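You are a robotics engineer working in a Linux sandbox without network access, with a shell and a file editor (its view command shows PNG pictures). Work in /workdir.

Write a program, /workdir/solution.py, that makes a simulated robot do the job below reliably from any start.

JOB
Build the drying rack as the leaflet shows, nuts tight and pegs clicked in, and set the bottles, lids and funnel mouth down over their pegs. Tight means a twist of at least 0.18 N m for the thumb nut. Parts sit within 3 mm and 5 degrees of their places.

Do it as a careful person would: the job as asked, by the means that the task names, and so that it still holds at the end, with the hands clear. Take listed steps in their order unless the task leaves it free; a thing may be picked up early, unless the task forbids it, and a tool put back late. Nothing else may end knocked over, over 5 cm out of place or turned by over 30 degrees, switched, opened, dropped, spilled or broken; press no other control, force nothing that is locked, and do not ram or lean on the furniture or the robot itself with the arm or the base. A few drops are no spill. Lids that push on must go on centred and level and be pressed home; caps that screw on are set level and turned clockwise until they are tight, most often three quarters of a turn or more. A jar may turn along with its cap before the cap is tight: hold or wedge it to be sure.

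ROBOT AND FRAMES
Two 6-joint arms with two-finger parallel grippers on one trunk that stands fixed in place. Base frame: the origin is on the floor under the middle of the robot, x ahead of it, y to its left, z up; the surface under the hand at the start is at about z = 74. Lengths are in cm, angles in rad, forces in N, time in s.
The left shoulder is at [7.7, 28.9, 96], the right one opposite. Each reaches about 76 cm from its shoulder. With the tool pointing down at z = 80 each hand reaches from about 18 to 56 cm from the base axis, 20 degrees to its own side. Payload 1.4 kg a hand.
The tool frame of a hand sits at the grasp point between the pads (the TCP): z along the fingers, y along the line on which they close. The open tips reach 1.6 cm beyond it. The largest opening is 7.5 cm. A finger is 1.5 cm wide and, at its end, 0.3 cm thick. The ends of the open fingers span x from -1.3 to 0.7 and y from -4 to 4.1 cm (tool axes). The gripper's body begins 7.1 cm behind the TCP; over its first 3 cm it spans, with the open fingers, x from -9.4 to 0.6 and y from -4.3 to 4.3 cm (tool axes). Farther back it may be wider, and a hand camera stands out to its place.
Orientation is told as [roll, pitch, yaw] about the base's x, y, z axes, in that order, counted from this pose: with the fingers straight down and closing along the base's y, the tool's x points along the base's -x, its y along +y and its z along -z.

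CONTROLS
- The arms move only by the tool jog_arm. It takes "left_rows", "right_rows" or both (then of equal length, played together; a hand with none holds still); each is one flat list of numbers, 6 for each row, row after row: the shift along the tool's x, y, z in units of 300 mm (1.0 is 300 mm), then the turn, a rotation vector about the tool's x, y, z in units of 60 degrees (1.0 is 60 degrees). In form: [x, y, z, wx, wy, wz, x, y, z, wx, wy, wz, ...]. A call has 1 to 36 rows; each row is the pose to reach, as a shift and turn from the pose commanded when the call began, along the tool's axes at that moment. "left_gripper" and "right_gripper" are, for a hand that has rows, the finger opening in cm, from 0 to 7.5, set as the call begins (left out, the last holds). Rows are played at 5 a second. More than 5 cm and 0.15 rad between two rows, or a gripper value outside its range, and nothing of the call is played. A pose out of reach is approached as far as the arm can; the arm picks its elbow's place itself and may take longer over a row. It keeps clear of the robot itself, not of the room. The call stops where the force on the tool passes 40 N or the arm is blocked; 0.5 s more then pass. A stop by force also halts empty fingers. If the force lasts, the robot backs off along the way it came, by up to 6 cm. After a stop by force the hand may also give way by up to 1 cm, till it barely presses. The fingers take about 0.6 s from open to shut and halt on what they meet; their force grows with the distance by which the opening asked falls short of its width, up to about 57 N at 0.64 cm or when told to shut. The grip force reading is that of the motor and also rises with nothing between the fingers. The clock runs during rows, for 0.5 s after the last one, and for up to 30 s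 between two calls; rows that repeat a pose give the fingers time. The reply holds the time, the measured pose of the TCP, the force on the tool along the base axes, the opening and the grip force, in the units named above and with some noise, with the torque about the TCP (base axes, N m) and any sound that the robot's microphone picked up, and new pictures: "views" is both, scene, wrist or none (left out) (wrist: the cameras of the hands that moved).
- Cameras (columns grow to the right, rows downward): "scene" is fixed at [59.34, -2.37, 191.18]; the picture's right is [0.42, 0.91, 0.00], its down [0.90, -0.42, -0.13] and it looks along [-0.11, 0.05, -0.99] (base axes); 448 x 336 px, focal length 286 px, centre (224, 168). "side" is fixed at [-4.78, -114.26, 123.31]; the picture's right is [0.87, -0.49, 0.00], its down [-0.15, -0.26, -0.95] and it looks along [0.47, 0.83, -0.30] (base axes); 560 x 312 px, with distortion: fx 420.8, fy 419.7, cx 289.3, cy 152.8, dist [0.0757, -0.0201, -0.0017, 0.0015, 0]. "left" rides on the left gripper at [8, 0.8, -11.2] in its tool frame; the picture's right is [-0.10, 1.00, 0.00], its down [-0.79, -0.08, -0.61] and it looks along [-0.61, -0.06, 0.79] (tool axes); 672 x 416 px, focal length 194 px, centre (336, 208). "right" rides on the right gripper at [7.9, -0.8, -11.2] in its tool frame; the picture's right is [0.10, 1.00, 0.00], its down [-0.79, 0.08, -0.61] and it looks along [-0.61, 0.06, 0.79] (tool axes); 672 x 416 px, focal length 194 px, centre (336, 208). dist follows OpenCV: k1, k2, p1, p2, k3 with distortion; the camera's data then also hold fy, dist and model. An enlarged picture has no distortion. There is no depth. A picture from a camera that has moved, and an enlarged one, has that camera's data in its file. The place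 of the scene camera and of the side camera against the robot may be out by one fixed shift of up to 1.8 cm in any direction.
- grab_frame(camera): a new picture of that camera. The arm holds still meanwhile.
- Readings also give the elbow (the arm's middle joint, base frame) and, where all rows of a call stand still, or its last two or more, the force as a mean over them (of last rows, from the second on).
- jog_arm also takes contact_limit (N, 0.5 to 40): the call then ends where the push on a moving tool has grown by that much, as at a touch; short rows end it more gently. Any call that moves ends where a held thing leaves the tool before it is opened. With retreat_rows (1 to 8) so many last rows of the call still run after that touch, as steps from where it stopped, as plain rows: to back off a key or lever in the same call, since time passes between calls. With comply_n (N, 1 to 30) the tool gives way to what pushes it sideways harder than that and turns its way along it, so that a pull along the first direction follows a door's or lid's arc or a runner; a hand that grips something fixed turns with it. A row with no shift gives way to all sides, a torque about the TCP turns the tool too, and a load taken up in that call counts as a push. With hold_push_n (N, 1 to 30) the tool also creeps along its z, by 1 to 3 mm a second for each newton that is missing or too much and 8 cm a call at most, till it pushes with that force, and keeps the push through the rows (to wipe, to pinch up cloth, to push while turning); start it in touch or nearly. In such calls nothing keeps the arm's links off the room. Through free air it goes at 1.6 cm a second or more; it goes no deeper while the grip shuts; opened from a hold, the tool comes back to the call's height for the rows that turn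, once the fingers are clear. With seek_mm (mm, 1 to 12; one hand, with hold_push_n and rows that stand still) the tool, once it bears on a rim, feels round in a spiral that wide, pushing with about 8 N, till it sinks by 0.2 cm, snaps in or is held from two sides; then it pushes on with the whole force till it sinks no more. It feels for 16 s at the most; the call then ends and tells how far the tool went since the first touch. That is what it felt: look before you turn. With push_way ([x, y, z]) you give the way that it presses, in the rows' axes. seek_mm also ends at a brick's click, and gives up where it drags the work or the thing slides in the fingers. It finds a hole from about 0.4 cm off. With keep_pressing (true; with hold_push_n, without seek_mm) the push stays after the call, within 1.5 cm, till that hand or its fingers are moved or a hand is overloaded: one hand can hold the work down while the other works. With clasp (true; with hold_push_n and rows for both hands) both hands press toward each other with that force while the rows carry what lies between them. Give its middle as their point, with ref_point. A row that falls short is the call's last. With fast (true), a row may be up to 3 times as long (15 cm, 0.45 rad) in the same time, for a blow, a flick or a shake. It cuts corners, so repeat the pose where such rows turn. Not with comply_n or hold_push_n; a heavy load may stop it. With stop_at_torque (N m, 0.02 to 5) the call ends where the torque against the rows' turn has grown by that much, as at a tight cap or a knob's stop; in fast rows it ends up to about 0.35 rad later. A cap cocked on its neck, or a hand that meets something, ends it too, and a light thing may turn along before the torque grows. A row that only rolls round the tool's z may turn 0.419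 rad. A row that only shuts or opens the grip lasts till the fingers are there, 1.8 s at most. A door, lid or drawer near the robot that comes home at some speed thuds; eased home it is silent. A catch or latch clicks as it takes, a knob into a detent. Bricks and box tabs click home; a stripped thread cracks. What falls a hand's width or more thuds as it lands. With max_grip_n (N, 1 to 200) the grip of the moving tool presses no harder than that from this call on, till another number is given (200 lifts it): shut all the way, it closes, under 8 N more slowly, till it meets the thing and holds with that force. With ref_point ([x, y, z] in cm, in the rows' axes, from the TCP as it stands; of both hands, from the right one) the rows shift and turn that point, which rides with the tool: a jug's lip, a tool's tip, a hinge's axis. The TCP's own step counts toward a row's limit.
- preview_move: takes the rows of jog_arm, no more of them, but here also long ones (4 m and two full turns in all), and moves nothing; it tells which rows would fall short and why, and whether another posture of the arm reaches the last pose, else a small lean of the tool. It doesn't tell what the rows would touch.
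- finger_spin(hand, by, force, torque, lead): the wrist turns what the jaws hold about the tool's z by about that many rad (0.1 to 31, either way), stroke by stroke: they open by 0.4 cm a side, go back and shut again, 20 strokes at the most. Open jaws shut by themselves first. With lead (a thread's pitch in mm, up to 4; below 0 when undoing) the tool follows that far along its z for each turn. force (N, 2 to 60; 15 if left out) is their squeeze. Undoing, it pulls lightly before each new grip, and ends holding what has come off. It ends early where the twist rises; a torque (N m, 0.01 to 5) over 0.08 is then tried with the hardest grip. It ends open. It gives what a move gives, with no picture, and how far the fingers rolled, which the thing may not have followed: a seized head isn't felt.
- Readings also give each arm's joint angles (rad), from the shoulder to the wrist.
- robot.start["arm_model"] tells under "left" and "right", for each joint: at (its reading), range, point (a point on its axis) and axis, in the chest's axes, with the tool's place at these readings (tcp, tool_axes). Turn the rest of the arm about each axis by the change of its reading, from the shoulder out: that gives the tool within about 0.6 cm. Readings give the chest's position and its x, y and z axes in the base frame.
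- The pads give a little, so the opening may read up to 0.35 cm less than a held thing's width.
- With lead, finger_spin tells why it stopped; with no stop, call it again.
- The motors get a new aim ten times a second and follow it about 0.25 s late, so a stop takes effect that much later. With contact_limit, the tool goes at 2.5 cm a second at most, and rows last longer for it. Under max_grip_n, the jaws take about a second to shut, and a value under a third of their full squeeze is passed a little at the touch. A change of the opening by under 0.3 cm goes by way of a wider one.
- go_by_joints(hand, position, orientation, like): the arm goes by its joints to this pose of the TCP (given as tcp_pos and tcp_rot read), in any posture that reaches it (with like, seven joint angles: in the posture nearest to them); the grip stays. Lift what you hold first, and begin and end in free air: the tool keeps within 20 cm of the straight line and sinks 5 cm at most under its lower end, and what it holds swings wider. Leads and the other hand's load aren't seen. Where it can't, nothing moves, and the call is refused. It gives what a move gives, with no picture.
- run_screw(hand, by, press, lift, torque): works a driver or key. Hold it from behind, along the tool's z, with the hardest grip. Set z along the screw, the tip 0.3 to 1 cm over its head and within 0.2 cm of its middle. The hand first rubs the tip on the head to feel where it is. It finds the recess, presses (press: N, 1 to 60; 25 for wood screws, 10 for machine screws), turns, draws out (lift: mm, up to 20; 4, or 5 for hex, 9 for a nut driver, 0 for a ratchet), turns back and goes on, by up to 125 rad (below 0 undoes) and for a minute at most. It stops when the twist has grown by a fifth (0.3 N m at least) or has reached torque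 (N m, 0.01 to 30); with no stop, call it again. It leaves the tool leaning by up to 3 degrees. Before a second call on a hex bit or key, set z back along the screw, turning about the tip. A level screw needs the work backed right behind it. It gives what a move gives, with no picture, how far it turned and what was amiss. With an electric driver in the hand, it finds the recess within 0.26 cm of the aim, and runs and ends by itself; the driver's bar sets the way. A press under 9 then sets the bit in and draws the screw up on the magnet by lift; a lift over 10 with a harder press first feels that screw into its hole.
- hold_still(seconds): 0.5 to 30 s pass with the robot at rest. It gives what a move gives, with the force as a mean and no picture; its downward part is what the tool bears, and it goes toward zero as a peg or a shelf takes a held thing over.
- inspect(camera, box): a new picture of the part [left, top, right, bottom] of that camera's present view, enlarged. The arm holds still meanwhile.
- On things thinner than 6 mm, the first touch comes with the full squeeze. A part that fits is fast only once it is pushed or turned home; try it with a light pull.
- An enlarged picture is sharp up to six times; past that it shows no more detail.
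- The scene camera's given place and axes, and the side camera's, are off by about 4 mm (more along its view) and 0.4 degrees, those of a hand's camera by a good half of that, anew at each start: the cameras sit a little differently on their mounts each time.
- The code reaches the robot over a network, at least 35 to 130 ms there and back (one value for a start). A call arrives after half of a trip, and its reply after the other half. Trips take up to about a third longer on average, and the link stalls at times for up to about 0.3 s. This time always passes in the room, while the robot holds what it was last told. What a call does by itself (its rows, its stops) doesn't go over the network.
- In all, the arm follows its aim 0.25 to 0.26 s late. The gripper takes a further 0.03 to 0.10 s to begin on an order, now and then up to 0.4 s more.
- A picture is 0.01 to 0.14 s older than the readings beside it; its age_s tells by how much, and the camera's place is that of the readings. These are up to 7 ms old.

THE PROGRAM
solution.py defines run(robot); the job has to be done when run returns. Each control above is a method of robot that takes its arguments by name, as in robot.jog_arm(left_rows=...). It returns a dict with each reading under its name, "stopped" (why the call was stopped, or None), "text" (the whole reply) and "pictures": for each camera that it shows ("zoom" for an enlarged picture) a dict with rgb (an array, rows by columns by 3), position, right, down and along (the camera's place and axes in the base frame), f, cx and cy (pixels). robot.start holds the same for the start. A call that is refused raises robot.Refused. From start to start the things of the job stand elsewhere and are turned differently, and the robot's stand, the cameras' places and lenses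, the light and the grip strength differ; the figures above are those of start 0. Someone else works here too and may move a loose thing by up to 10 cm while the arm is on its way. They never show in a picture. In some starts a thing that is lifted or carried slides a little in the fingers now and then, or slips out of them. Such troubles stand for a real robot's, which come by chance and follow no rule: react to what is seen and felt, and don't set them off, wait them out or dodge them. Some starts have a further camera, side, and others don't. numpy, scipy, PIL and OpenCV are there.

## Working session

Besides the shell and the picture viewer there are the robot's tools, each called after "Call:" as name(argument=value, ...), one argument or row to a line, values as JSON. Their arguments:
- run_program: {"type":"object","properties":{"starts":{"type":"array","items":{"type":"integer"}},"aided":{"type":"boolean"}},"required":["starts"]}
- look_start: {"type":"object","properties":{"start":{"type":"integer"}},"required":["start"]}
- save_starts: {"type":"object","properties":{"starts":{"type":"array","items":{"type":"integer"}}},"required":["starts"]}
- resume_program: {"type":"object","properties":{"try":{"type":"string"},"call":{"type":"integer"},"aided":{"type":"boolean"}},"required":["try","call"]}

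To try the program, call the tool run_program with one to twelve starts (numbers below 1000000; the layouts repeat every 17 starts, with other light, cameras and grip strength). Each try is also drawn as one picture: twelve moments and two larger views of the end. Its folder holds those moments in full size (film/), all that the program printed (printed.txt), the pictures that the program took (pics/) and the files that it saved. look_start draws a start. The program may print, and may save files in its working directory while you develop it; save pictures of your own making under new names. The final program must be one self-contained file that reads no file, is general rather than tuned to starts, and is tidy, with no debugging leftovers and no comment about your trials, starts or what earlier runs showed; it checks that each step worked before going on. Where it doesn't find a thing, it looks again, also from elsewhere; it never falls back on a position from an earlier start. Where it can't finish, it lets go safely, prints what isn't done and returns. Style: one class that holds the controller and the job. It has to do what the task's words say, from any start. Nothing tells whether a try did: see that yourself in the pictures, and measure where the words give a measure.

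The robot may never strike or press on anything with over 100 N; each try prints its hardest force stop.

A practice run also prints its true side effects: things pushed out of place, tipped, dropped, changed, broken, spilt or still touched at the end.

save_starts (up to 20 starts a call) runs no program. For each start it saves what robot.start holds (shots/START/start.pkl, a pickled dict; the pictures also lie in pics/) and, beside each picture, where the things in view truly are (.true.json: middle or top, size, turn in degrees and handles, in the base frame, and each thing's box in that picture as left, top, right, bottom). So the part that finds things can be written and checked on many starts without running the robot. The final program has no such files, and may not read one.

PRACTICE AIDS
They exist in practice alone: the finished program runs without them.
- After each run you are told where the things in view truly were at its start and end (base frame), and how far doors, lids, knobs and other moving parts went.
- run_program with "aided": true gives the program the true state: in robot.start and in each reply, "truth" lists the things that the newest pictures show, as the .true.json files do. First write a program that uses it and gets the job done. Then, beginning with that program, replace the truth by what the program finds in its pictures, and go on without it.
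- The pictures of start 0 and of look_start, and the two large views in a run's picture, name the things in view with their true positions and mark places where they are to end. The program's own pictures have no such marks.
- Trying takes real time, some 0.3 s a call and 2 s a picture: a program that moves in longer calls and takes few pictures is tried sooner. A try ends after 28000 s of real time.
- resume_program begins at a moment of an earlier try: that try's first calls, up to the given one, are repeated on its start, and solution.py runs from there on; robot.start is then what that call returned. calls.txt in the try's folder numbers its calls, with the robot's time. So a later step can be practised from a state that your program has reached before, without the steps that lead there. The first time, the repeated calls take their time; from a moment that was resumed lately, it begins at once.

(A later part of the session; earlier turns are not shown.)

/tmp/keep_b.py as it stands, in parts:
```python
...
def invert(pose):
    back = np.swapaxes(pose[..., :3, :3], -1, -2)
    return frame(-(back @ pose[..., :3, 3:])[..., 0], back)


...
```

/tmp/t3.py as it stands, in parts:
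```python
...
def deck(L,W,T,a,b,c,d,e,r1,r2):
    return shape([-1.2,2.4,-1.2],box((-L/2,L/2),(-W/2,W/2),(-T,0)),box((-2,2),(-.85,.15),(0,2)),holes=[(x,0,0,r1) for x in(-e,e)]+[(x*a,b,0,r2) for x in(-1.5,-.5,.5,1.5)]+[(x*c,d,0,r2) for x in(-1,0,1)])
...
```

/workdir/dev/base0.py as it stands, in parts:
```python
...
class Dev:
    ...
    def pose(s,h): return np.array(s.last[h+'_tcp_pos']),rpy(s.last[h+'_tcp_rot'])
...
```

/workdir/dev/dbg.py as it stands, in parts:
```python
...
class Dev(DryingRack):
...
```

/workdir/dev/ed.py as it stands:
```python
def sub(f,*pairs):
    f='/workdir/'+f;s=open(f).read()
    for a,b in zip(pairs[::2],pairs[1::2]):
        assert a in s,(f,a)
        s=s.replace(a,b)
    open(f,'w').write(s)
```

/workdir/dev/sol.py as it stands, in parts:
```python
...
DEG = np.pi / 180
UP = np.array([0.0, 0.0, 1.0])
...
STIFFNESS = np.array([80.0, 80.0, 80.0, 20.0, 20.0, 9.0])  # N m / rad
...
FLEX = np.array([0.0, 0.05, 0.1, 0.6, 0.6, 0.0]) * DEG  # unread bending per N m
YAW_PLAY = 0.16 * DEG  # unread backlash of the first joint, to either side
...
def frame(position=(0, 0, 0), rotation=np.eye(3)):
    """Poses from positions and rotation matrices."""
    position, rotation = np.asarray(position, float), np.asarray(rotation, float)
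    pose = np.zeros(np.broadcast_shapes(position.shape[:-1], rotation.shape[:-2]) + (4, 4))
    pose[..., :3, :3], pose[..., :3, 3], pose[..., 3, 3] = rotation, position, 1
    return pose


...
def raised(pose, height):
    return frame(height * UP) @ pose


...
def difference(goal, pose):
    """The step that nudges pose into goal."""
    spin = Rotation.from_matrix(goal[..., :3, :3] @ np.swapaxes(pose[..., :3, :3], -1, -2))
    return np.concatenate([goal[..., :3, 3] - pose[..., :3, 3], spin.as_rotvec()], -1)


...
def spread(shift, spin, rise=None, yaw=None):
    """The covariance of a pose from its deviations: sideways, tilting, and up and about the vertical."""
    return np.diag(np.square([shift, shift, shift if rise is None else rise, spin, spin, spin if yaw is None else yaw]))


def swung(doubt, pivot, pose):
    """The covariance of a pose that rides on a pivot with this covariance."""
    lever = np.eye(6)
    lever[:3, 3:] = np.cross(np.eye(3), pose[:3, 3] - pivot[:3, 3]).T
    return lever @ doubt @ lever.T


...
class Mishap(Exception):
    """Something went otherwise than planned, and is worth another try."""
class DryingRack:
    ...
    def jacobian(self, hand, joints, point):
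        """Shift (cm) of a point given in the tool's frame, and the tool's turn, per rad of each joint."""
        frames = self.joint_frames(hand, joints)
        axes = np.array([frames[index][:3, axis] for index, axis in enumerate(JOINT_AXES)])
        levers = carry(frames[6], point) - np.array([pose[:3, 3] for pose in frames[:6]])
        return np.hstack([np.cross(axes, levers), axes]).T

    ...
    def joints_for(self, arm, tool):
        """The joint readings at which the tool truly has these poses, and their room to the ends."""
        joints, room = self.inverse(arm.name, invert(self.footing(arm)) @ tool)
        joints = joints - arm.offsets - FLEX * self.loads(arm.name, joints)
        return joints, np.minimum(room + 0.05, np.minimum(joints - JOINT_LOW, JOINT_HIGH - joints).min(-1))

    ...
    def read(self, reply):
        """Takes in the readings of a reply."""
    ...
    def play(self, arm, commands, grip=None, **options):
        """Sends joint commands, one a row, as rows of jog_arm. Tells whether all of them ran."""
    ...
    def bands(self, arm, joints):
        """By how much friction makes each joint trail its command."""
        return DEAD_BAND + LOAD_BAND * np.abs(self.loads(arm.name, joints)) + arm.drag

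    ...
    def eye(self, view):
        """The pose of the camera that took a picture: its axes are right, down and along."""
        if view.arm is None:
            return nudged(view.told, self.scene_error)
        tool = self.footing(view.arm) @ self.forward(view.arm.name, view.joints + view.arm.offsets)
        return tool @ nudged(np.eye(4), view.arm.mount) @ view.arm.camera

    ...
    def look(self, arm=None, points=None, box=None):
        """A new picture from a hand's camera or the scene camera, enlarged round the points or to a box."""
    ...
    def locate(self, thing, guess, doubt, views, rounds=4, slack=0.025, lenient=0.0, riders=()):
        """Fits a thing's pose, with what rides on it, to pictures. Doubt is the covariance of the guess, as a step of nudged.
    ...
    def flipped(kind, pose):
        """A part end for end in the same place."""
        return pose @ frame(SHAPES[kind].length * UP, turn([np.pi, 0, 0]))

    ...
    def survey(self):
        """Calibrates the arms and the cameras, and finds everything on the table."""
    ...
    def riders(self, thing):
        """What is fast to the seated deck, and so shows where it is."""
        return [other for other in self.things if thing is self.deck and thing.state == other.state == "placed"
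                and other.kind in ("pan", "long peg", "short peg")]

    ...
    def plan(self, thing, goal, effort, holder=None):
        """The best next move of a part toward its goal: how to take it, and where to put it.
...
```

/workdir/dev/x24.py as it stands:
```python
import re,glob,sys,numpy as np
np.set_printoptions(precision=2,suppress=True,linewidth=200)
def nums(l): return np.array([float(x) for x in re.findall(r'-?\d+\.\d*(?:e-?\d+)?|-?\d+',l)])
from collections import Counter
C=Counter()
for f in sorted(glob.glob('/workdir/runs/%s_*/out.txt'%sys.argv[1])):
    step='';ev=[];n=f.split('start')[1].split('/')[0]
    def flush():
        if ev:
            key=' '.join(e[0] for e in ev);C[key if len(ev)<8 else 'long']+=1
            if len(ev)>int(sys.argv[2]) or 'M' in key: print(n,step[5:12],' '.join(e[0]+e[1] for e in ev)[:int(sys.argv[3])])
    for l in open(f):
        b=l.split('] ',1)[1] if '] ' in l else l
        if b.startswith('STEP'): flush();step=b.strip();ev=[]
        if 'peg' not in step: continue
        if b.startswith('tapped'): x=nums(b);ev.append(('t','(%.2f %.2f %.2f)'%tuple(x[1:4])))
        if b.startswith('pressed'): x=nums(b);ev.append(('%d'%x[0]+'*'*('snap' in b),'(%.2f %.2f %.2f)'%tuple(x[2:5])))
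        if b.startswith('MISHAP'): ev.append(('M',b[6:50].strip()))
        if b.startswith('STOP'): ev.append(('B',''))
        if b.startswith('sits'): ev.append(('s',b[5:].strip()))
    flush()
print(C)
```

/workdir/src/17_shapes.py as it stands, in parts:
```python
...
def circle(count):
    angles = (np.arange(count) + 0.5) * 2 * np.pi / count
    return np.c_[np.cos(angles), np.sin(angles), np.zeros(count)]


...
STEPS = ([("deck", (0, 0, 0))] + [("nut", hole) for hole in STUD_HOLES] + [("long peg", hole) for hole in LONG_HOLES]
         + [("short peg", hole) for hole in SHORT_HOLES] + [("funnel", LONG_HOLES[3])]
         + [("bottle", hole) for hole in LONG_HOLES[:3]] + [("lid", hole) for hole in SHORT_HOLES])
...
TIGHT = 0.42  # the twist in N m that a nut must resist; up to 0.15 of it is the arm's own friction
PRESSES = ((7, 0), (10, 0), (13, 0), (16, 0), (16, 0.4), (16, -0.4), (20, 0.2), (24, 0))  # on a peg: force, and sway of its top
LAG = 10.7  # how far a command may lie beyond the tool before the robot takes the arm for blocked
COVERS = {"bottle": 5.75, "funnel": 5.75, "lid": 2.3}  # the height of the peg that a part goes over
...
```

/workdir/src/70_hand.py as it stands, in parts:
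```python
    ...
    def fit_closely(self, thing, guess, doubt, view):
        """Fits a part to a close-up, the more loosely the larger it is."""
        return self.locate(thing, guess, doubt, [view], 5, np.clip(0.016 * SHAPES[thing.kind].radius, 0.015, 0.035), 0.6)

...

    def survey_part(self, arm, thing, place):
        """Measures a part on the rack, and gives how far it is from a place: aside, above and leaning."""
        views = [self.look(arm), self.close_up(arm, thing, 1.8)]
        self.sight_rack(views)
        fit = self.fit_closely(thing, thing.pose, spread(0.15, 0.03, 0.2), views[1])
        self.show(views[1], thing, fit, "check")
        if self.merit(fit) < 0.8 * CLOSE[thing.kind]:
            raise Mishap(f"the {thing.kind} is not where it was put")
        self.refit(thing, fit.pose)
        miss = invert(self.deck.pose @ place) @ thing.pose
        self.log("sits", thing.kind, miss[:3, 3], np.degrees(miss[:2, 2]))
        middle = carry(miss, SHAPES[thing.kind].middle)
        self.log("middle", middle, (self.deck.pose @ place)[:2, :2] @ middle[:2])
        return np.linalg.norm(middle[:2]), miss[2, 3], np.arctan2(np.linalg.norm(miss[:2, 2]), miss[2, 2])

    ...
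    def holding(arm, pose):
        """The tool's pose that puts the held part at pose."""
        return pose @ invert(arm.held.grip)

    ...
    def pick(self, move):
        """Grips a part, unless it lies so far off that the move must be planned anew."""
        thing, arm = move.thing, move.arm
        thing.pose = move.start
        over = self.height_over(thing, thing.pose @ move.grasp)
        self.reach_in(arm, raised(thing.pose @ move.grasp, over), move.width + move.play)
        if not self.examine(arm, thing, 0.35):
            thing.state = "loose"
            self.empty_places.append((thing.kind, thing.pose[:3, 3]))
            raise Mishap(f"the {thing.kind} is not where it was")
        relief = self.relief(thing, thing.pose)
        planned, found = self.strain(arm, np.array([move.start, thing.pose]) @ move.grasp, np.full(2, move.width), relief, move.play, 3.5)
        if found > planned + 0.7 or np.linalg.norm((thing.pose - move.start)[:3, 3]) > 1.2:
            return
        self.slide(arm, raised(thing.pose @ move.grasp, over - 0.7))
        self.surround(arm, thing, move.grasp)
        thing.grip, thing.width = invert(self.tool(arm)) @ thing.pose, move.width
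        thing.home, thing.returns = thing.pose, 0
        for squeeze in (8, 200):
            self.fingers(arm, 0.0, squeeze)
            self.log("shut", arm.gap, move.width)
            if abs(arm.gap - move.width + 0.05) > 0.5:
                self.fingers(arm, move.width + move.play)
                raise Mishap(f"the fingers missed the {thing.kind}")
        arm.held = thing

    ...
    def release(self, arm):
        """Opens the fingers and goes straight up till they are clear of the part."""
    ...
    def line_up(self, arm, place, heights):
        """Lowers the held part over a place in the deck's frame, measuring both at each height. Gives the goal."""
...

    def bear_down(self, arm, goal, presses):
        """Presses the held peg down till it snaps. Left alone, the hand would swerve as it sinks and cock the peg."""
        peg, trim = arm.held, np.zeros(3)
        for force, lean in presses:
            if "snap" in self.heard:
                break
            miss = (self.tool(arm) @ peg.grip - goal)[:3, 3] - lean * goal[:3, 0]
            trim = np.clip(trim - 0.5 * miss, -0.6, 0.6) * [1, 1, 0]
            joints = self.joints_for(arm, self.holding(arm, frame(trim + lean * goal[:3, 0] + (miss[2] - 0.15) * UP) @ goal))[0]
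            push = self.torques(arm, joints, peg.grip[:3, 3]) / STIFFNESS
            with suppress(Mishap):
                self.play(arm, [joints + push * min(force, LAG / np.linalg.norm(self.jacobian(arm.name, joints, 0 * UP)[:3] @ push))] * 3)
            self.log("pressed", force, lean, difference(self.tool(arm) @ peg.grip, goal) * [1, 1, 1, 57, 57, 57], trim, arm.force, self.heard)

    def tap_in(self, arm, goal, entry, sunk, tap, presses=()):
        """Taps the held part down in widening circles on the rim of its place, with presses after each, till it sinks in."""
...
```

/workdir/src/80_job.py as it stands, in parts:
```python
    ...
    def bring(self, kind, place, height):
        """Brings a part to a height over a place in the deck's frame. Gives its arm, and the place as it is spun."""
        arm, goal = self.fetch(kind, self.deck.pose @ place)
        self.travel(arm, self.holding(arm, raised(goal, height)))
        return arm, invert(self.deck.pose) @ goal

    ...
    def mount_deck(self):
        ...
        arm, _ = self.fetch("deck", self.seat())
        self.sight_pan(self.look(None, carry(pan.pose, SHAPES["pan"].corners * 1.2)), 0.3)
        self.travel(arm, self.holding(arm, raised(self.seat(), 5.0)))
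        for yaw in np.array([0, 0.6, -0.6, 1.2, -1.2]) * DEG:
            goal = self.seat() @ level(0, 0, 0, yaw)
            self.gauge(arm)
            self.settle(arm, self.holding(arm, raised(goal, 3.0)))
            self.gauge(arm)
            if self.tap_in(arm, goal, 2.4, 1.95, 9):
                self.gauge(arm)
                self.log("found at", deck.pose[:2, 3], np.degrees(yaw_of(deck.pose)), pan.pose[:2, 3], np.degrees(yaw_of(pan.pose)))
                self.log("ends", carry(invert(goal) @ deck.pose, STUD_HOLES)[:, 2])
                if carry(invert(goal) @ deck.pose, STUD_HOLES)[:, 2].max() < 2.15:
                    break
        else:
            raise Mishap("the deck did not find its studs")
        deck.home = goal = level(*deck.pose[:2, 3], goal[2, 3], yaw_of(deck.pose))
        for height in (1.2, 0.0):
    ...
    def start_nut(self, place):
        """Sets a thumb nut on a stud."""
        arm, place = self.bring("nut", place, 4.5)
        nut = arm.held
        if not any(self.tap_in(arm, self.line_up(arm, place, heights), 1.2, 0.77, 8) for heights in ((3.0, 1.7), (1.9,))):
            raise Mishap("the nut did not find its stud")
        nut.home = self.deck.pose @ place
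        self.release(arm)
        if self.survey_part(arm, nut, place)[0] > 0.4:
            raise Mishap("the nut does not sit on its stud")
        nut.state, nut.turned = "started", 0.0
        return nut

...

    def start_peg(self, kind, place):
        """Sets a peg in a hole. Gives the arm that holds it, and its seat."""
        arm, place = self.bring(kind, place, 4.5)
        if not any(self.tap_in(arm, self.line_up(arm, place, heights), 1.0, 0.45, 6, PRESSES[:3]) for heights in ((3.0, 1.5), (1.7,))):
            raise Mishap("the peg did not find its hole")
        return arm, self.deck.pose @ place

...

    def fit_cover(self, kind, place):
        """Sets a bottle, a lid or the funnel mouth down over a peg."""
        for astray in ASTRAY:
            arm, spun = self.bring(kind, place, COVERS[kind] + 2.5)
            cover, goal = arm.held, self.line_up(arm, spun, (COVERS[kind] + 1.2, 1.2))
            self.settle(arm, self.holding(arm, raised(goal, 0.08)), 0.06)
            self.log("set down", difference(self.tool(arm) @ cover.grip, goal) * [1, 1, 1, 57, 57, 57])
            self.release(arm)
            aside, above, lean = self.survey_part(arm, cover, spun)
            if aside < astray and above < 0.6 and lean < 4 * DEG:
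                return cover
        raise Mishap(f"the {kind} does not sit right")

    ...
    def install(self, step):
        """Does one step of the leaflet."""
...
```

```bash
cd /workdir; cat > /tmp/e5.py <<'E'
import sys;sys.path.insert(0,'dev')
from ed import sub
s=open('src/70_hand.py').read()
i=s.index('    def bear_down(')
s=s[:i]+'''    def taps(self, arm, goal, entry, force):
        """Taps the held part down in widening circles on the rim of its place. After each it gives how high the part stands."""
        thing, aim = arm.held, raised(goal, entry)
        for count, radius in enumerate((0.08, 0.18, 0.28, 0.2, 0.38, 0.48)):
            offsets = np.vstack([np.zeros((0 if count else 4, 3)), circle(12 if radius < 0.2 else 18) * radius, np.zeros((4, 3))])
            pushes = np.r_[np.resize([force, -2.0], len(offsets) - 2), force, force]
            commands = self.joints_for(arm, self.holding(arm, frame(offsets) @ aim))[0]
            lead = self.bands(arm, commands[0]) * [1, 0, 0, 0, 1, 1] + np.eye(6)[0] * YAW_PLAY  # the taps shake the others loose
            commands += lead * np.sign(np.diff(commands, axis=0, prepend=[arm.joints + np.eye(6)[0] * arm.play]))
            self.play(arm, commands + pushes[:, None] * self.torques(arm, commands[0], thing.grip[:3, 3]) / STIFFNESS)
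            arm.lean = np.zeros(6)
            miss = (self.tool(arm) @ thing.grip - goal)[:3, 3]
            self.log("tapped", radius, difference(self.tool(arm) @ thing.grip, goal) * [1, 1, 1, 57, 57, 57])
            aim = frame(np.clip(miss, -0.3, 0.3) * [-0.5, -0.5, 0]) @ aim
            yield miss[2]

    def bear_down(self, arm, goal):
        """Presses the held peg down ever harder till it snaps, and tells whether it is in its hole.

        The hand is kept over the hole. Left alone, it would swerve as the arm bends and sinks, and cock the peg.
        """
        peg, trim = arm.held, np.zeros(3)
        torques = self.torques(arm, arm.joints, peg.grip[:3, 3])
        bend, lag = 0.8 * FLEX * torques, self.jacobian(arm.name, arm.joints, 0 * UP)[:3] @ (torques / STIFFNESS)
        push = (torques / STIFFNESS + bend) * min(1.0, LAG / (CLICK * np.linalg.norm(lag)))
        for force, sway in PRESSES:
            miss = (self.tool(arm, arm.joints - arm.force[2] * bend) @ peg.grip - goal)[:3, 3] - sway * goal[:3, 0]
            if "snap" in self.heard or (force > CLICK and miss[2] > 0.75):
                return "snap" in self.heard
            trim = np.clip(trim - 0.5 * miss, -0.6, 0.6) * [1, 1, 0]
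            aim = frame(trim + sway * goal[:3, 0] + (miss[2] - 0.15) * UP) @ goal
            with suppress(Mishap):
                self.play(arm, [self.joints_for(arm, self.holding(arm, aim))[0] + force * push] * 3)
            self.log("pressed", force, sway, difference(self.tool(arm, arm.joints - arm.force[2] * bend) @ peg.grip, goal) * [1, 1, 1, 57, 57, 57], trim, arm.force, self.heard)
        return True
'''
open('src/70_hand.py','w').write(s)
sub('src/70_hand.py','''            thing.state = "loose"
            self.empty_places''','''            self.empty_places''',
'''    def survey_part(self, arm, thing, place):
        """Measures a part on the rack, and gives how far it is from a place: aside, above and leaning."""
''','''    def survey_part(self, arm, thing, place):
        """Measures a part on the rack, and gives how far it is from a place: aside, above and leaning."""
''',
'''        fit = self.fit_closely(thing, thing.pose, spread(0.15, 0.03, 0.2), views[1])
''','''        fit = max((self.fit_closely(thing, raised(thing.pose, rise), spread(0.15, 0.03, 0.2), views[1])
                   for rise in ((0,) if thing.kind in COVERS else (0, 0.5))), key=self.merit)
''')
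s=open('src/80_job.py').read()
i=s.index('    def start_peg(');j=s.index('    def fit_cover(')
s=s[:i]+'''    def insert_peg(self, kind, place):
        """Sets a peg in a hole and presses it. Gives the arm that holds it."""
        arm, place = self.bring(kind, place, 4.5)
        for heights in ((3.0, 1.5), (1.7,)):
            seat = self.line_up(arm, place, heights)
            if any(self.bear_down(arm, seat) for _ in self.taps(arm, seat, 1.0, 6)):
                return arm
        raise Mishap("the peg did not find its hole")

    def press_peg(self, peg, seat):
        """Grips a peg that stands in its hole and presses it. Gives the arm that holds it."""
        for _ in range(3):
            move = self.plan(peg, seat, 0)
            if move.cost < np.inf:
                self.tried.append(move)
                self.pick(move)
                if move.arm.held:
                    self.bear_down(move.arm, move.end)
                    return move.arm
        raise Mishap("the peg could not be gripped in its hole")

    def fit_peg(self, kind, place):
        """Clicks a peg into a hole. One that sticks halfway is never pulled, lest the rack come along, but pressed anew."""
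        for _ in range(3):
            seat = self.deck.pose @ place
            stuck = [thing for thing in self.things if thing.kind == kind and np.linalg.norm((thing.pose - seat)[:3, 3]) < 0.85]
            arm = self.press_peg(stuck[0], seat) if stuck else self.insert_peg(kind, place)
            peg = arm.held
            peg.home = self.tool(arm) @ peg.grip
            self.release(arm)
            peg.pose = self.deck.pose @ place
            if "snap" in self.heard:
                return peg
            _, above, lean = self.survey_part(arm, peg, place)
        if above < 0.12 and lean < 2.5 * DEG:
            return peg
        peg.pose = self.flipped(kind, peg.pose) if kind == "short peg" else peg.pose  # its ends are easily mixed up
        raise Mishap("the peg did not click")

'''+s[j:]
open('src/80_job.py','w').write(s)
sub('src/80_job.py','''            if self.tap_in(arm, goal, 2.4, 1.95, 9):
''','''            if any(height < 1.95 for height in self.taps(arm, goal, 2.4, 9)):
''','''        if not any(self.tap_in(arm, self.line_up(arm, place, heights), 1.2, 0.77, 8) for heights in ((3.0, 1.7), (1.9,))):
''','''        if not any(height < 0.77 for stops in ((3.0, 1.7), (1.9,)) for height in self.taps(arm, self.line_up(arm, place, stops), 1.2, 8)):
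''')
sub('src/17_shapes.py','''PRESSES = ((7, 0), (10, 0), (13, 0), (16, 0), (16, 0.4), (16, -0.4), (20, 0.2), (24, 0))  # on a peg: force, and sway of its top
LAG = 10.7 ''','''CLICK = 13  # the push that clicks in a peg as a rule
PRESSES = ((7, 0), (10, 0), (CLICK, 0), (15, 0), (15, -0.4), (15, 0.4), (19, 0), (24, 0))  # on a peg: force, and sway of its top
LAG = 9.2 ''')
E
python3 /tmp/e5.py; cat > dev/t_b.py <<'E'
_log=Dev.log
def log(s,*w):
    _log(s,*w)
    if w[0]=='pressed' and w[1] in (10,13) and 'snap' not in s.heard:
        arm=next(a for a in s.arms.values() if a.held);f=arm.force.copy();v=s.look(arm);d=s.deck
        fit=s.locate(d,d.pose,swung(spread(.4,.02),v.eye,d.pose),[v],6,riders=s.riders(d))
        tool=s.tool(arm);T=s.torques(arm,arm.joints,arm.held.grip[:3,3])
        _log(s,'flex',round(fit.score,2),round(tool[2,2],2),f[2],difference(d.pose@invert(fit.pose)@tool,tool)*[1,1,1,57,57,57],difference(s.tool(arm,arm.joints-.8*f[2]*FLEX*T),tool)*[1,1,1,57,57,57])
Dev.log=log
def steps(s):
    s.robot.cap=760
    s.survey(); s.install(0)
    for k in range(3,10):
        s.log('STEP',k,STEPS[k][0]);s.install(k)
E
dev/build.sh dev/dbg.py dev/t_b.py; grep -n "def circle" -A4 src/*.py | head
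```

```text
src/17_shapes.py:15:def circle(count):
src/17_shapes.py-16-    angles = (np.arange(count) + 0.5) * 2 * np.pi / count
src/17_shapes.py-17-    return np.c_[np.cos(angles), np.sin(angles), np.zeros(count)]
src/17_shapes.py-18-
src/17_shapes.py-19-
```

Call:
run_program(
  starts=[39,40,41,44,54],
)

```text
start 39: the program ran to its end; ended at 600 s after 377 calls; force stops 0; side effects: none; picture: runs/047_start39/film.png
truly, at the start (base frame, cm): drip pan middle [38.6, 2.0, 76.0], turned -90.0 degrees; peg deck middle [36.1, 30.2, 76.2], turned 0.0 degrees; wide-mouth bottle middle [25.3, -23.1, 76.7], turned 90.0 degrees; deep lid middle [20.9, 43.0, 75.9], turned 48.0 degrees; wide-mouth bottle middle [25.3, -30.7, 76.7], turned 90.0 degrees; deep lid middle [57.3, 28.6, 75.3], turned 11.0 degrees; wide-mouth bottle middle [25.3, -38.3, 76.7], turned 90.0 degrees; deep lid middle [40.0, 41.1, 75.9], turned -54.0 degrees; small funnel middle [52.8, 51.5, 77.3], turned -166.0 degrees; thumb nut middle [34.2, -47.1, 74.8], turned -4.0 degrees; thumb nut middle [51.7, -21.4, 75.4], turned -140.0 degrees; long peg middle [41.7, -48.2, 77.4], turned 9.0 degrees; long peg middle [46.5, -33.4, 78.0], turned -41.0 degrees; long peg middle [19.7, -47.5, 77.4], turned -19.0 degrees; long peg middle [48.6, -26.0, 78.0], turned 133.0 degrees; short peg middle [33.2, -36.7, 76.2], turned 76.0 degrees
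truly, at the end (base frame, cm): drip pan middle [38.6, 2.0, 76.0], turned -90.0 degrees; peg deck middle [38.6, 1.9, 77.2], turned -90.0 degrees; wide-mouth bottle middle [25.3, -23.1, 76.7], turned 90.0 degrees; deep lid middle [20.9, 43.0, 75.9], turned 48.0 degrees; wide-mouth bottle middle [25.3, -30.7, 76.7], turned 90.0 degrees; deep lid middle [57.3, 28.6, 75.3], turned 11.0 degrees; wide-mouth bottle middle [25.3, -38.3, 76.7], turned 90.0 degrees; deep lid middle [40.0, 41.1, 75.9], turned -54.0 degrees; small funnel middle [52.8, 51.5, 77.3], turned -166.0 degrees; thumb nut middle [34.2, -47.1, 74.8], turned -4.0 degrees; thumb nut middle [51.7, -21.4, 75.4], turned -140.0 degrees; long peg middle [41.7, -1.2, 79.2], turned 77.0 degrees; long peg middle [41.6, 11.2, 79.2], turned 15.0 degrees; long peg middle [41.7, -7.4, 79.2], turned 103.0 degrees; long peg middle [41.6, 4.9, 79.3], turned 174.0 degrees; short peg middle [34.7, 8.8, 77.4], turned 161.0 degrees

start 40: the program ran to its end; ended at 489 s after 279 calls; force stops 0; side effects: none; picture: runs/047_start40/film.png
truly, at the start (base frame, cm): drip pan middle [53.6, 7.0, 76.0], turned -90.0 degrees; peg deck middle [51.1, 35.2, 76.2], turned 0.0 degrees; wide-mouth bottle middle [40.3, -18.1, 76.7], turned 90.0 degrees; deep lid middle [30.5, 42.4, 75.3], turned -171.0 degrees; wide-mouth bottle middle [40.3, -25.7, 76.7], turned 90.0 degrees; deep lid middle [50.3, 48.0, 75.9], turned 124.0 degrees; wide-mouth bottle middle [40.3, -33.3, 76.7], turned 90.0 degrees; deep lid middle [40.0, 16.6, 75.3], turned -110.0 degrees; small funnel middle [75.5, 36.3, 77.3], turned -9.0 degrees; thumb nut middle [69.5, -20.1, 75.0], turned -156.0 degrees; thumb nut middle [74.2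, -36.9, 74.8], turned -92.0 degrees; long peg middle [37.3, 3.2, 77.4], turned -12.0 degrees; long peg middle [49.1, -40.8, 77.4], turned -72.0 degrees; long peg middle [62.7, -34.8, 78.0], turned 121.0 degrees; long peg middle [32.5, -36.4, 77.4], turned 83.0 degrees; short peg middle [35.2, 22.1, 75.6], turned 42.0 degrees
truly, at the end (base frame, cm): drip pan middle [53.5, 7.0, 76.0], turned -90.0 degrees; peg deck middle [53.5, 6.9, 77.2], turned -90.0 degrees; wide-mouth bottle middle [40.3, -18.1, 76.7], turned 90.0 degrees; deep lid middle [30.5, 42.4, 75.3], turned -171.0 degrees; wide-mouth bottle middle [40.3, -25.7, 76.7], turned 90.0 degrees; deep lid middle [50.3, 48.0, 75.9], turned 124.0 degrees; wide-mouth bottle middle [40.3, -33.3, 76.7], turned 90.0 degrees; deep lid middle [40.0, 16.6, 75.3], turned -110.0 degrees; small funnel middle [75.5, 36.3, 77.3], turned -9.0 degrees; thumb nut middle [69.5, -20.1, 75.0], turned -156.0 degrees; thumb nut middle [74.2, -36.9, 74.8], turned -92.0 degrees; long peg middle [56.6, 16.2, 79.1], turned 15.0 degrees; long peg middle [56.6, 3.8, 79.1], turned -38.0 degrees; long peg middle [56.5, 10.0, 79.3], turned 164.0 degrees; long peg middle [56.5, -2.4, 79.2], turned 155.0 degrees; short peg middle [49.6, 13.9, 77.4], turned 36.0 degrees

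start 41: the program ran to its end; ended at 509 s after 305 calls; force stops 0; side effects: none; picture: runs/047_start41/film.png
truly, at the start (base frame, cm): drip pan middle [43.6, 2.0, 76.0], turned -90.0 degrees; peg deck middle [38.4, 29.0, 76.2], turned 0.0 degrees; wide-mouth bottle middle [30.3, -23.1, 76.7], turned 90.0 degrees; deep lid middle [48.6, 40.0, 75.9], turned -97.0 degrees; wide-mouth bottle middle [30.3, -30.7, 76.7], turned 90.0 degrees; deep lid middle [32.9, 50.5, 75.3], turned -177.0 degrees; wide-mouth bottle middle [30.3, -38.3, 76.7], turned 90.0 degrees; deep lid middle [36.1, 44.2, 75.9], turned -179.0 degrees; small funnel middle [42.2, 52.3, 77.3], turned 98.0 degrees; thumb nut middle [52.2, -31.3, 75.4], turned 92.0 degrees; thumb nut middle [36.3, -47.9, 74.8], turned -149.0 degrees; long peg middle [37.7, -25.9, 78.0], turned 22.0 degrees; long peg middle [28.2, -48.4, 77.4], turned 13.0 degrees; long peg middle [45.3, -47.0, 77.4], turned 127.0 degrees; long peg middle [43.3, -41.5, 78.0], turned 38.0 degrees; short peg middle [59.5, -42.3, 75.6], turned -124.0 degrees
truly, at the end (base frame, cm): drip pan middle [43.6, 2.0, 76.0], turned -90.0 degrees; peg deck middle [43.5, 2.0, 77.2], turned -90.0 degrees; wide-mouth bottle middle [30.3, -23.1, 76.7], turned 90.0 degrees; deep lid middle [48.6, 40.0, 75.9], turned -97.0 degrees; wide-mouth bottle middle [30.3, -30.7, 76.7], turned 90.0 degrees; deep lid middle [32.9, 50.5, 75.3], turned -177.0 degrees; wide-mouth bottle middle [30.3, -38.3, 76.7], turned 90.0 degrees; deep lid middle [36.1, 44.2, 75.9], turned -179.0 degrees; small funnel middle [42.2, 52.3, 77.3], turned 98.0 degrees; thumb nut middle [52.2, -31.3, 75.4], turned 92.0 degrees; thumb nut middle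 [36.3, -47.9, 74.8], turned -149.0 degrees; long peg middle [46.6, 5.0, 79.2], turned 57.0 degrees; long peg middle [46.5, -7.4, 79.2], turned 81.0 degrees; long peg middle [46.6, 11.3, 79.1], turned -165.0 degrees; long peg middle [46.6, -1.1, 79.2], turned 91.0 degrees; short peg middle [39.7, 8.9, 77.4], turned -61.0 degrees

start 44: the program ran to its end; ended at 635 s after 351 calls; force stops 0; side effects: none; picture: runs/047_start44/film.png
truly, at the start (base frame, cm): drip pan middle [53.6, 7.0, 76.0], turned -90.0 degrees; peg deck middle [50.3, 34.3, 76.2], turned 0.0 degrees; wide-mouth bottle middle [40.3, -18.1, 76.7], turned 90.0 degrees; deep lid middle [63.0, 48.0, 75.9], turned -141.0 degrees; wide-mouth bottle middle [40.3, -25.7, 76.7], turned 90.0 degrees; deep lid middle [34.8, 16.3, 75.3], turned 155.0 degrees; wide-mouth bottle middle [40.3, -33.3, 76.7], turned 90.0 degrees; deep lid middle [74.4, 30.0, 75.3], turned 119.0 degrees; small funnel middle [44.3, 55.3, 77.3], turned -136.0 degrees; thumb nut middle [66.6, -22.0, 75.4], turned -90.0 degrees; thumb nut middle [34.3, -42.7, 74.8], turned -104.0 degrees; long peg middle [62.7, -26.0, 75.4], turned 81.0 degrees; long peg middle [38.4, 3.9, 77.4], turned -149.0 degrees; long peg middle [30.3, -33.5, 77.4], turned 123.0 degrees; long peg middle [70.3, -16.4, 77.4], turned -178.0 degrees; short peg middle [60.2, -41.3, 75.6], turned 57.0 degrees
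truly, at the end (base frame, cm): drip pan middle [53.5, 7.0, 76.0], turned -90.0 degrees; peg deck middle [53.4, 6.9, 77.2], turned -90.0 degrees; wide-mouth bottle middle [40.3, -18.1, 76.7], turned 90.0 degrees; deep lid middle [63.0, 48.0, 75.9], turned -141.0 degrees; wide-mouth bottle middle [40.3, -25.7, 76.7], turned 90.0 degrees; deep lid middle [34.8, 16.3, 75.3], turned 155.0 degrees; wide-mouth bottle middle [40.3, -33.3, 76.7], turned 90.0 degrees; deep lid middle [74.4, 30.0, 75.3], turned 119.0 degrees; small funnel middle [44.3, 55.3, 77.3], turned -136.0 degrees; thumb nut middle [66.6, -22.0, 75.4], turned -90.0 degrees; thumb nut middle [34.3, -42.7, 74.8], turned -104.0 degrees; long peg middle [56.5, -2.4, 79.2], turned 173.0 degrees; long peg middle [56.5, 16.2, 79.2], turned -124.0 degrees; long peg middle [56.6, 3.8, 79.2], turned 164.0 degrees; long peg middle [56.5, 10.0, 79.2], turned -150.0 degrees; short peg middle [49.6, 6.9, 77.3], turned 110.0 degrees

start 54: the program ran to its end; ended at 638 s after 362 calls; force stops 0; side effects: none; picture: runs/047_start54/film.png
truly, at the start (base frame, cm): drip pan middle [53.6, 12.0, 76.0], turned -90.0 degrees; peg deck middle [51.1, 40.2, 76.2], turned 0.0 degrees; wide-mouth bottle middle [38.9, -11.7, 76.7], turned 90.0 degrees; deep lid middle [44.4, 51.1, 75.9], turned 93.0 degrees; wide-mouth bottle middle [38.9, -19.3, 76.7], turned 90.0 degrees; deep lid middle [63.7, 61.3, 75.3], turned 82.0 degrees; wide-mouth bottle middle [38.9, -26.9, 76.7], turned 90.0 degrees; deep lid middle [31.0, 36.6, 75.3], turned -42.0 degrees; small funnel middle [65.0, 51.6, 77.9], turned -84.0 degrees; thumb nut middle [60.0, -18.6, 75.4], turned 95.0 degrees; thumb nut middle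 [69.5, -21.1, 74.8], turned 138.0 degrees; long peg middle [33.7, 5.1, 77.4], turned 41.0 degrees; long peg middle [56.4, -35.2, 77.4], turned -80.0 degrees; long peg middle [68.2, -2.4, 77.4], turned 91.0 degrees; long peg middle [39.7, -1.4, 77.4], turned 177.0 degrees; short peg middle [38.0, 3.7, 75.6], turned -7.0 degrees
truly, at the end (base frame, cm): drip pan middle [53.6, 12.0, 76.0], turned -90.0 degrees; peg deck middle [53.5, 12.0, 77.2], turned -90.0 degrees; wide-mouth bottle middle [38.9, -11.7, 76.7], turned 90.0 degrees; deep lid middle [44.4, 51.1, 75.9], turned 93.0 degrees; wide-mouth bottle middle [38.9, -19.3, 76.7], turned 90.0 degrees; deep lid middle [63.7, 61.3, 75.3], turned 82.0 degrees; wide-mouth bottle middle [38.9, -26.9, 76.7], turned 90.0 degrees; deep lid middle [31.0, 36.6, 75.3], turned -42.0 degrees; small funnel middle [65.0, 51.6, 77.9], turned -84.0 degrees; thumb nut middle [60.0, -18.6, 75.4], turned 95.0 degrees; thumb nut middle [69.5, -21.1, 74.8], turned 138.0 degrees; long peg middle [56.6, 15.1, 79.2], turned 69.0 degrees; long peg middle [56.6, 8.9, 79.3], turned -37.0 degrees; long peg middle [56.6, 2.7, 79.2], turned 104.0 degrees; long peg middle [56.6, 21.3, 79.2], turned -151.0 degrees; short peg middle [49.7, 19.0, 77.4], turned 17.0 degrees
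```

```bash
cd /workdir; python3 dev/x24.py 047 4 260; grep -h 'flex' runs/047_*/out.txt | awk '$6>9' | cut -d']' -f2- | sort -k3 -n | awk 'NR%2' | cut -c1-130 | head -24
```

```text
39 3 long  t(0.11 0.00 0.95) 7(0.31 0.24 1.13) 10(-0.66 -0.94 -0.30) 13(-0.48 -0.66 -0.23) 15(-0.49 -0.62 -0.25) 15(-0.46 -0.56 -0.19) 15(-0.45 -0.58 -0.25) 19(-0.38 -0.42 -0.22) 24(-0.42 -0.38 -0.39) slong peg [-0.01 -0.01 0.3 ] [ 3.84 -2.29] 7(-0.04 0.05 0.14) 10*(-0.0
39 4 long  t(-0.11 -0.06 0.57) 7(0.04 0.09 0.53) 10(0.03 0.13 0.44) 13(-0.34 -0.23 -0.38) 15*(-0.26 -0.16 -0.64)
39 7 short t(-0.12 0.14 0.81) 7(0.12 0.44 0.76) 10(0.28 0.68 0.67) 13(0.26 0.59 0.28) 15(0.32 0.68 0.27) 15*(-0.24 -0.17 -0.20)
39 8 short t(-0.21 -0.46 0.50) 7(-0.16 -0.33 0.53) 10(-0.20 -0.38 0.44) 13(-0.30 -0.39 0.38) 15(-0.35 -0.46 0.34) 15(-0.35 -0.47 0.34) 15(-0.37 -0.50 0.31) 19(-0.39 -0.47 0.29) 24(-0.47 -0.54 0.20) sshort peg [ 0.08 -0.02 0.01] [ 0.77 -3.3 ] 7(-0.17 -0.14 0.21) 10(-0.17 
39 9 short t(-0.59 -0.41 0.68) 7(-0.59 -0.39 0.58) 10(-0.61 -0.45 0.52) 13(-0.67 -0.46 0.45) 15(-0.62 -0.42 0.45) 15(-0.64 -0.44 0.45) 15(-0.65 -0.46 0.42) 19(-0.67 -0.43 0.41) 24(-0.70 -0.44 0.33) sshort peg [ 0.1 -0.15 0.34] [ 1.87 -3.6 ] 7(0.07 0.05 0.29) 10(0.12 0.16
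40 4 long  t(-0.11 -0.20 0.69) 7(0.06 -0.03 0.75) 10(0.21 0.04 0.77) 13(0.20 0.07 0.81) t(-0.02 -0.16 0.26) 7(0.30 0.12 0.57) 10*(0.35 0.18 0.48)
40 8 short t(-0.36 0.25 0.51) 7(-0.11 0.08 0.66) 10(-0.07 0.06 0.57) 13(-0.01 0.01 0.51) 15*(0.10 -0.08 0.16)
41 5 long  t(-0.26 -0.12 0.96) 7(-0.08 0.02 0.54) 10(0.02 0.04 0.40) 13(0.05 0.06 0.37) 15*(0.10 0.15 0.03)
41 6 long  t(-0.24 -0.13 0.95) 7(-0.17 -0.09 1.03) 10(-0.16 -0.04 1.02) 13(-0.13 -0.02 1.02) t(-0.17 0.03 0.67) 7(-0.05 0.09 0.58) 10(-0.04 0.09 0.35) 13*(-0.03 0.09 -0.03)
44 4 long  t(-0.15 -0.03 0.31) 7(0.10 0.12 0.61) 10(0.22 0.24 0.61) 13(0.22 0.21 0.29) 15*(0.31 0.30 0.19)
44 5 long  t(-0.11 0.03 0.70) 7(0.15 -0.08 0.82) 10(0.17 -0.10 0.74) 13(0.25 -0.15 0.73) B 15*(0.08 -0.06 0.12)
44 6 long  t(-0.21 -0.06 0.60) 7(0.14 0.06 0.98) 10(0.07 0.07 0.75) 13(0.25 0.14 0.82) t(-0.21 -0.04 0.29) 7(0.11 0.12 0.65) 10(0.18 0.15 0.74) 13(0.08 0.09 0.56) B 15(0.03 0.11 0.64) B 15(-0.19 -0.10 0.42) 15*(0.23 0.23 0.19)
54 6 long  t(-0.06 -0.18 0.59) 7(0.14 -0.05 0.78) 10(0.20 -0.00 0.85) 13(0.21 0.05 0.75) t(-0.25 -0.23 0.27) 7(0.10 -0.03 0.70) 10(0.17 0.04 0.73) 13(0.15 0.08 0.68) B 15(0.04 -0.06 0.42) B 15(-0.01 -0.07 0.16) B 15*(0.24 0.08 -0.26)
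54 8 short t(-0.19 -0.07 0.63) 7(-0.01 0.15 0.96) 10(0.02 0.16 0.78) 13(0.14 0.31 0.90) t(-0.25 -0.03 0.28) 7(0.03 0.23 0.74) 10(0.08 0.27 0.84) 13(0.14 0.29 0.85) t(-0.14 -0.04 0.32) 7(0.13 0.24 0.70) 10(0.20 0.24 0.78) 13(0.23 0.31 0.80) t(0.02 -0.07 0.30) 7(0.26 0.21 
54 9 short t(-0.21 -0.21 0.47) 7(0.07 -0.03 0.73) 10(0.15 0.05 0.77) 13(0.18 0.11 0.15) 15(0.29 0.19 0.13) 15(0.17 0.10 0.05) 15(0.29 0.20 0.11) 19(0.28 0.20 0.13) B 24(0.08 0.05 -0.19) sshort peg [-0.02 0.07 0.22] [ 1.15 -0.56] 7(0.35 0.17 0.32) 10*(0.34 0.17 0.11)
Counter({'t 7 10 13*': 15, 'long': 8, 't 7 10 13 15*': 4, 't 7 10*': 4, 't 7 10 13 15 15*': 1, 't 7 10 13 t 7 10*': 1, 't 7 10 13 B 15*': 1})
 flex 0.44 -1.0 11.2 [-0.02 0.01 -0.03 -0.32 -0.9 0.03] [ 0.07 0.07 0.2 0.16 -0.17 0. ]
 flex 0.47 -1.0 10.4 [ 0.28 0.21 0.26 0.08 -0.31 -0.01] [ 0.06 0.06 0.15 0.12 -0.13 0. ]
 flex 0.56 -1.0 9.4 [ 0.05 -0.14 0.17 -0.03 -0.11 -0.06] [ 0.05 -0.02 0.19 -0.06 -0.14 -0. ]
 flex 0.58 -0.99 9.7 [ 0.05 -0.1 0.11 -0.05 0.07 -0.03] [ 0.1 -0.04 0.21 -0.09 -0.26 -0. ]
 flex 0.6 -0.97 10.3 [ 0.08 0.03 0.21 0.16 -0.86 -0.12] [ 0.19 0.2 0.28 0.46 -0.46 -0. ]
 flex 0.68 -0.97 10.9 [ 0.14 0.05 0.25 0.14 -0.89 -0.11] [ 0.2 0.21 0.28 0.47 -0.47 -0. ]
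 flex 0.63 -0.94 15.2 [ 0.12 0.24 0.36 -0.23 -0.56 -0.16] [ 0.31 0.38 0.5 0.88 -0.74 -0. ]
 flex 0.61 -0.93 9.9 [-0.04 -0.19 0.19 -0.19 -0.59 0. ] [ 0.26 -0.08 0.31 -0.21 -0.62 -0.01]
 flex 0.56 -0.92 10.0 [ 0.06 -0.02 0.19 -0.07 -0.71 0. ] [ 0.3 -0.17 0.3 -0.37 -0.69 0. ]
 flex 0.6 -0.92 9.3 [ 0.02 -0.05 0.17 -0.24 -0.23 -0.2 ] [ 0.26 -0.05 0.29 -0.13 -0.61 -0.01]
 flex 0.64 -0.85 9.4 [ 0.03 -0.12 0.11 -0.31 -0.08 0.11] [ 0.23 -0.24 0.32 -0.56 -0.53 -0.02]
 flex 0.48 -0.8 9.5 [-0. -0.01 0.31 0. -0.12 -0.5 ] [ 0.31 0.26 0.44 0.61 -0.75 0.02]
 flex 0.4 -0.72 9.9 [ 0.32 0.28 0.15 0.28 -0.84 -0.13] [ 0.35 0.23 0.58 0.6 -0.95 -0.02]
 flex 0.4 -0.58 9.6 [ 0.13 0.13 0.31 0.28 -0.22 -0.18] [ 0.39 0.26 0.65 0.71 -1.08 0.02]
 flex 0.49 -0.58 9.6 [ 0.17 -0.08 0.32 -0.2 -0.57 0.15] [ 0.39 -0.21 0.6 -0.57 -1.09 -0.01]
 flex 0.48 -0.52 11.0 [ 0.26 0.12 0.34 0.47 -0.29 -0.26] [ 0.38 0.39 0.8 1.12 -1.13 0. ]
 flex 0.49 -0.51 9.7 [ 0.1 0.1 0.34 0.48 -0.25 -0.27] [ 0.34 0.34 0.71 0.99 -1. 0. ]
```

```bash
cd /workdir; cat > /tmp/e6.py <<'E'
import sys;sys.path.insert(0,'dev')
from ed import sub
sub('src/70_hand.py','0.8 * FLEX * torques','0.4 * FLEX * torques',
'''            if "snap" in self.heard or (force > CLICK and miss[2] > 0.75):
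                return "snap" in self.heard
''','''            clicked = "snap" in self.heard
            if force > CLICK and miss[2] > 0.68 and not clicked:
                return False
''','''trim, arm.force, self.heard)
        return True''','''trim, arm.force, self.heard)
            if clicked:
                break
        return True''')
E
python3 /tmp/e6.py; for n in 40 41 47 45 42 39; do echo "== $n"; grep -B4 'MISHAP the \(rack\|short peg\) is not\|MISHAP the fingers\|kept off' runs/045_start$n/out.txt | grep -v '~\|trim\|travel\|^--' | cut -c1-130 | head -14; done
```

```text
== 40
[182s #121] (14) gauge nut score 0.7 65 moved [ 0.01 -0.01 -0.01 -0.12 0.67 0.07]
[182s #121] (15) rack deck score 0.29 186 moved [-0.09 0.02 -0.03 -0.16 0.09 0.07]
[182s #121] (16) rack deck score 0.29 186 moved [-0.1 0.02 -0.02 -0.16 0.1 0.08]
[182s #121] (17) rack deck score 0.29 186 moved [-0.1 0.02 -0.02 -0.16 0.1 0.08]
[182s #121] MISHAP the rack is not where it was
[1927s #1137] (181) gauge lid score 0.81 71 moved [ 0.01 -0.01 0. -0.51 -0.44 -0.05]
[1927s #1137] (182) rack deck score 0.45 46 moved [-0.08 0.12 -0.07 0.25 -0.06 0.41]
[1927s #1137] (183) rack deck score 0.43 46 moved [-0.06 0.1 -0.09 0.26 0.05 0.26]
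[1927s #1137] (184) rack deck score 0.38 50 moved [-0.14 0.26 -0.02 0.16 0.04 0.34]
[1927s #1137] MISHAP the rack is not where it was
== 41
[1470s #788] (140) gauge bottle score 0.53 69 moved [ 0.13 -0.02 0.01 -0.16 -1.12 -0.12]
[1470s #788] (141) rack deck score 0.27 393 moved [-0.05 -0.11 0.04 0.11 0.02 -0.06]
[1470s #788] (142) rack deck score 0.27 393 moved [-0.05 -0.11 0.04 0.11 0.02 -0.06]
[1470s #788] (143) rack deck score 0.27 393 moved [-0.05 -0.11 0.04 0.11 0.02 -0.06]
[1470s #788] MISHAP the rack is not where it was
== 47
[1464s #782] (113) gauge bottle score 0.49 65 moved [ 0.05 0.04 -0. 0.53 -0.64 0.15]
[1464s #782] (114) rack deck score 0.27 402 moved [-0.21 -0.16 -0.06 0.41 -0.11 -1.3 ]
[1464s #782] (115) rack deck score 0.28 396 moved [-0.28 -0.21 -0.03 0.29 -0.03 -1.78]
[1464s #782] (116) rack deck score 0.28 435 moved [ 0.1 -0.03 0.09 -0.39 -0.1 1.62]
[1464s #782] MISHAP the rack is not where it was
[1603s #879] (123) gauge bottle score 0.52 76 moved [-0.03 -0.03 -0. -0.37 0.1 0.23]
[1603s #879] (124) rack deck score 0.24 346 moved [-0.15 -0.14 0.11 -0.38 -0.41 -1.1 ]
[1603s #879] (125) rack deck score 0.23 347 moved [-0.15 -0.13 0.06 -0.25 -0.09 -0.99]
[1603s #879] (126) rack deck score 0.29 330 moved [-0.17 -0.05 0.04 -0.26 -0.99 -2.8 ]
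[1603s #879] MISHAP the rack is not where it was
== 45
[973s #504] at grasp [-0.03 -0.04 0.1 ]
[976s #505] shut 0.02 0.86
[977s #506] MISHAP the fingers missed the long peg
[1228s #663] (77) examine short peg score 0.01 77 moved [ 0.06 -0.03 -0.26 0.33 0.4 57.31]
[1228s #663] MISHAP the short peg is not where it was
[1435s #787] flip 0.293 0.165
[1435s #787] (93) examine short peg score 0.39 73 moved [-0.07 -0. 0.23 0.85 4.85 0.02]
[1435s #787] MISHAP the short peg is not where it was
[1551s #861] flip 0.296 0.155
[1551s #861] (95) examine short peg score 0.4 72 moved [0.13 0.09 0.11 2.02 4.48 0.75]
[1551s #861] MISHAP the short peg is not where it was
== 42
[1240s #651] at grasp [ 0.01 -0.1 0.05]
[1243s #652] shut 0.0 0.84
[1244s #653] MISHAP the fingers missed the short peg
[1554s #851] (105) gauge short peg score 0.6 58 moved [ 0.17 -0.29 0.06 -6.73 -1.68 -0.21]
[1554s #851] (106) rack deck score 0.16 387 moved [ 0.43 -0.22 0.07 0.91 -0.33 0.22]
[1554s #851] (107) rack deck score 0.16 390 moved [ 0.45 -0.22 0.08 0.99 -0.31 0.19]
[1554s #851] (108) rack deck score 0.16 391 moved [ 0.45 -0.22 0.08 1.01 -0.3 0.19]
[1554s #851] MISHAP the rack is not where it was
[1903s #1063] (124) gauge short peg score 0.69 55 moved [-0.01 -0.01 0. -0.37 0.34 -0.03]
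[1903s #1063] (125) rack deck score 0.21 381 moved [-0.3 0.21 -0.06 1.1 -0.36 -0.15]
[1903s #1063] (126) rack deck score 0.21 378 moved [-0.31 0.21 -0.06 1.12 -0.38 -0.15]
[1903s #1063] (127) rack deck score 0.21 384 moved [-0.32 0.21 -0.06 1.13 -0.4 -0.14]
[1903s #1063] MISHAP the rack is not where it was
[2059s #1164] move short peg right 2.3 final [ 46.25 -13.75 74. ] [[ 0.26 0. -0.97] [-0.14 0. 4.11]]
== 39
[1263s #711] at grasp [-0.05 -0.03 -0.33]
[1264s #712] MISHAP the hand is kept off the short peg
```

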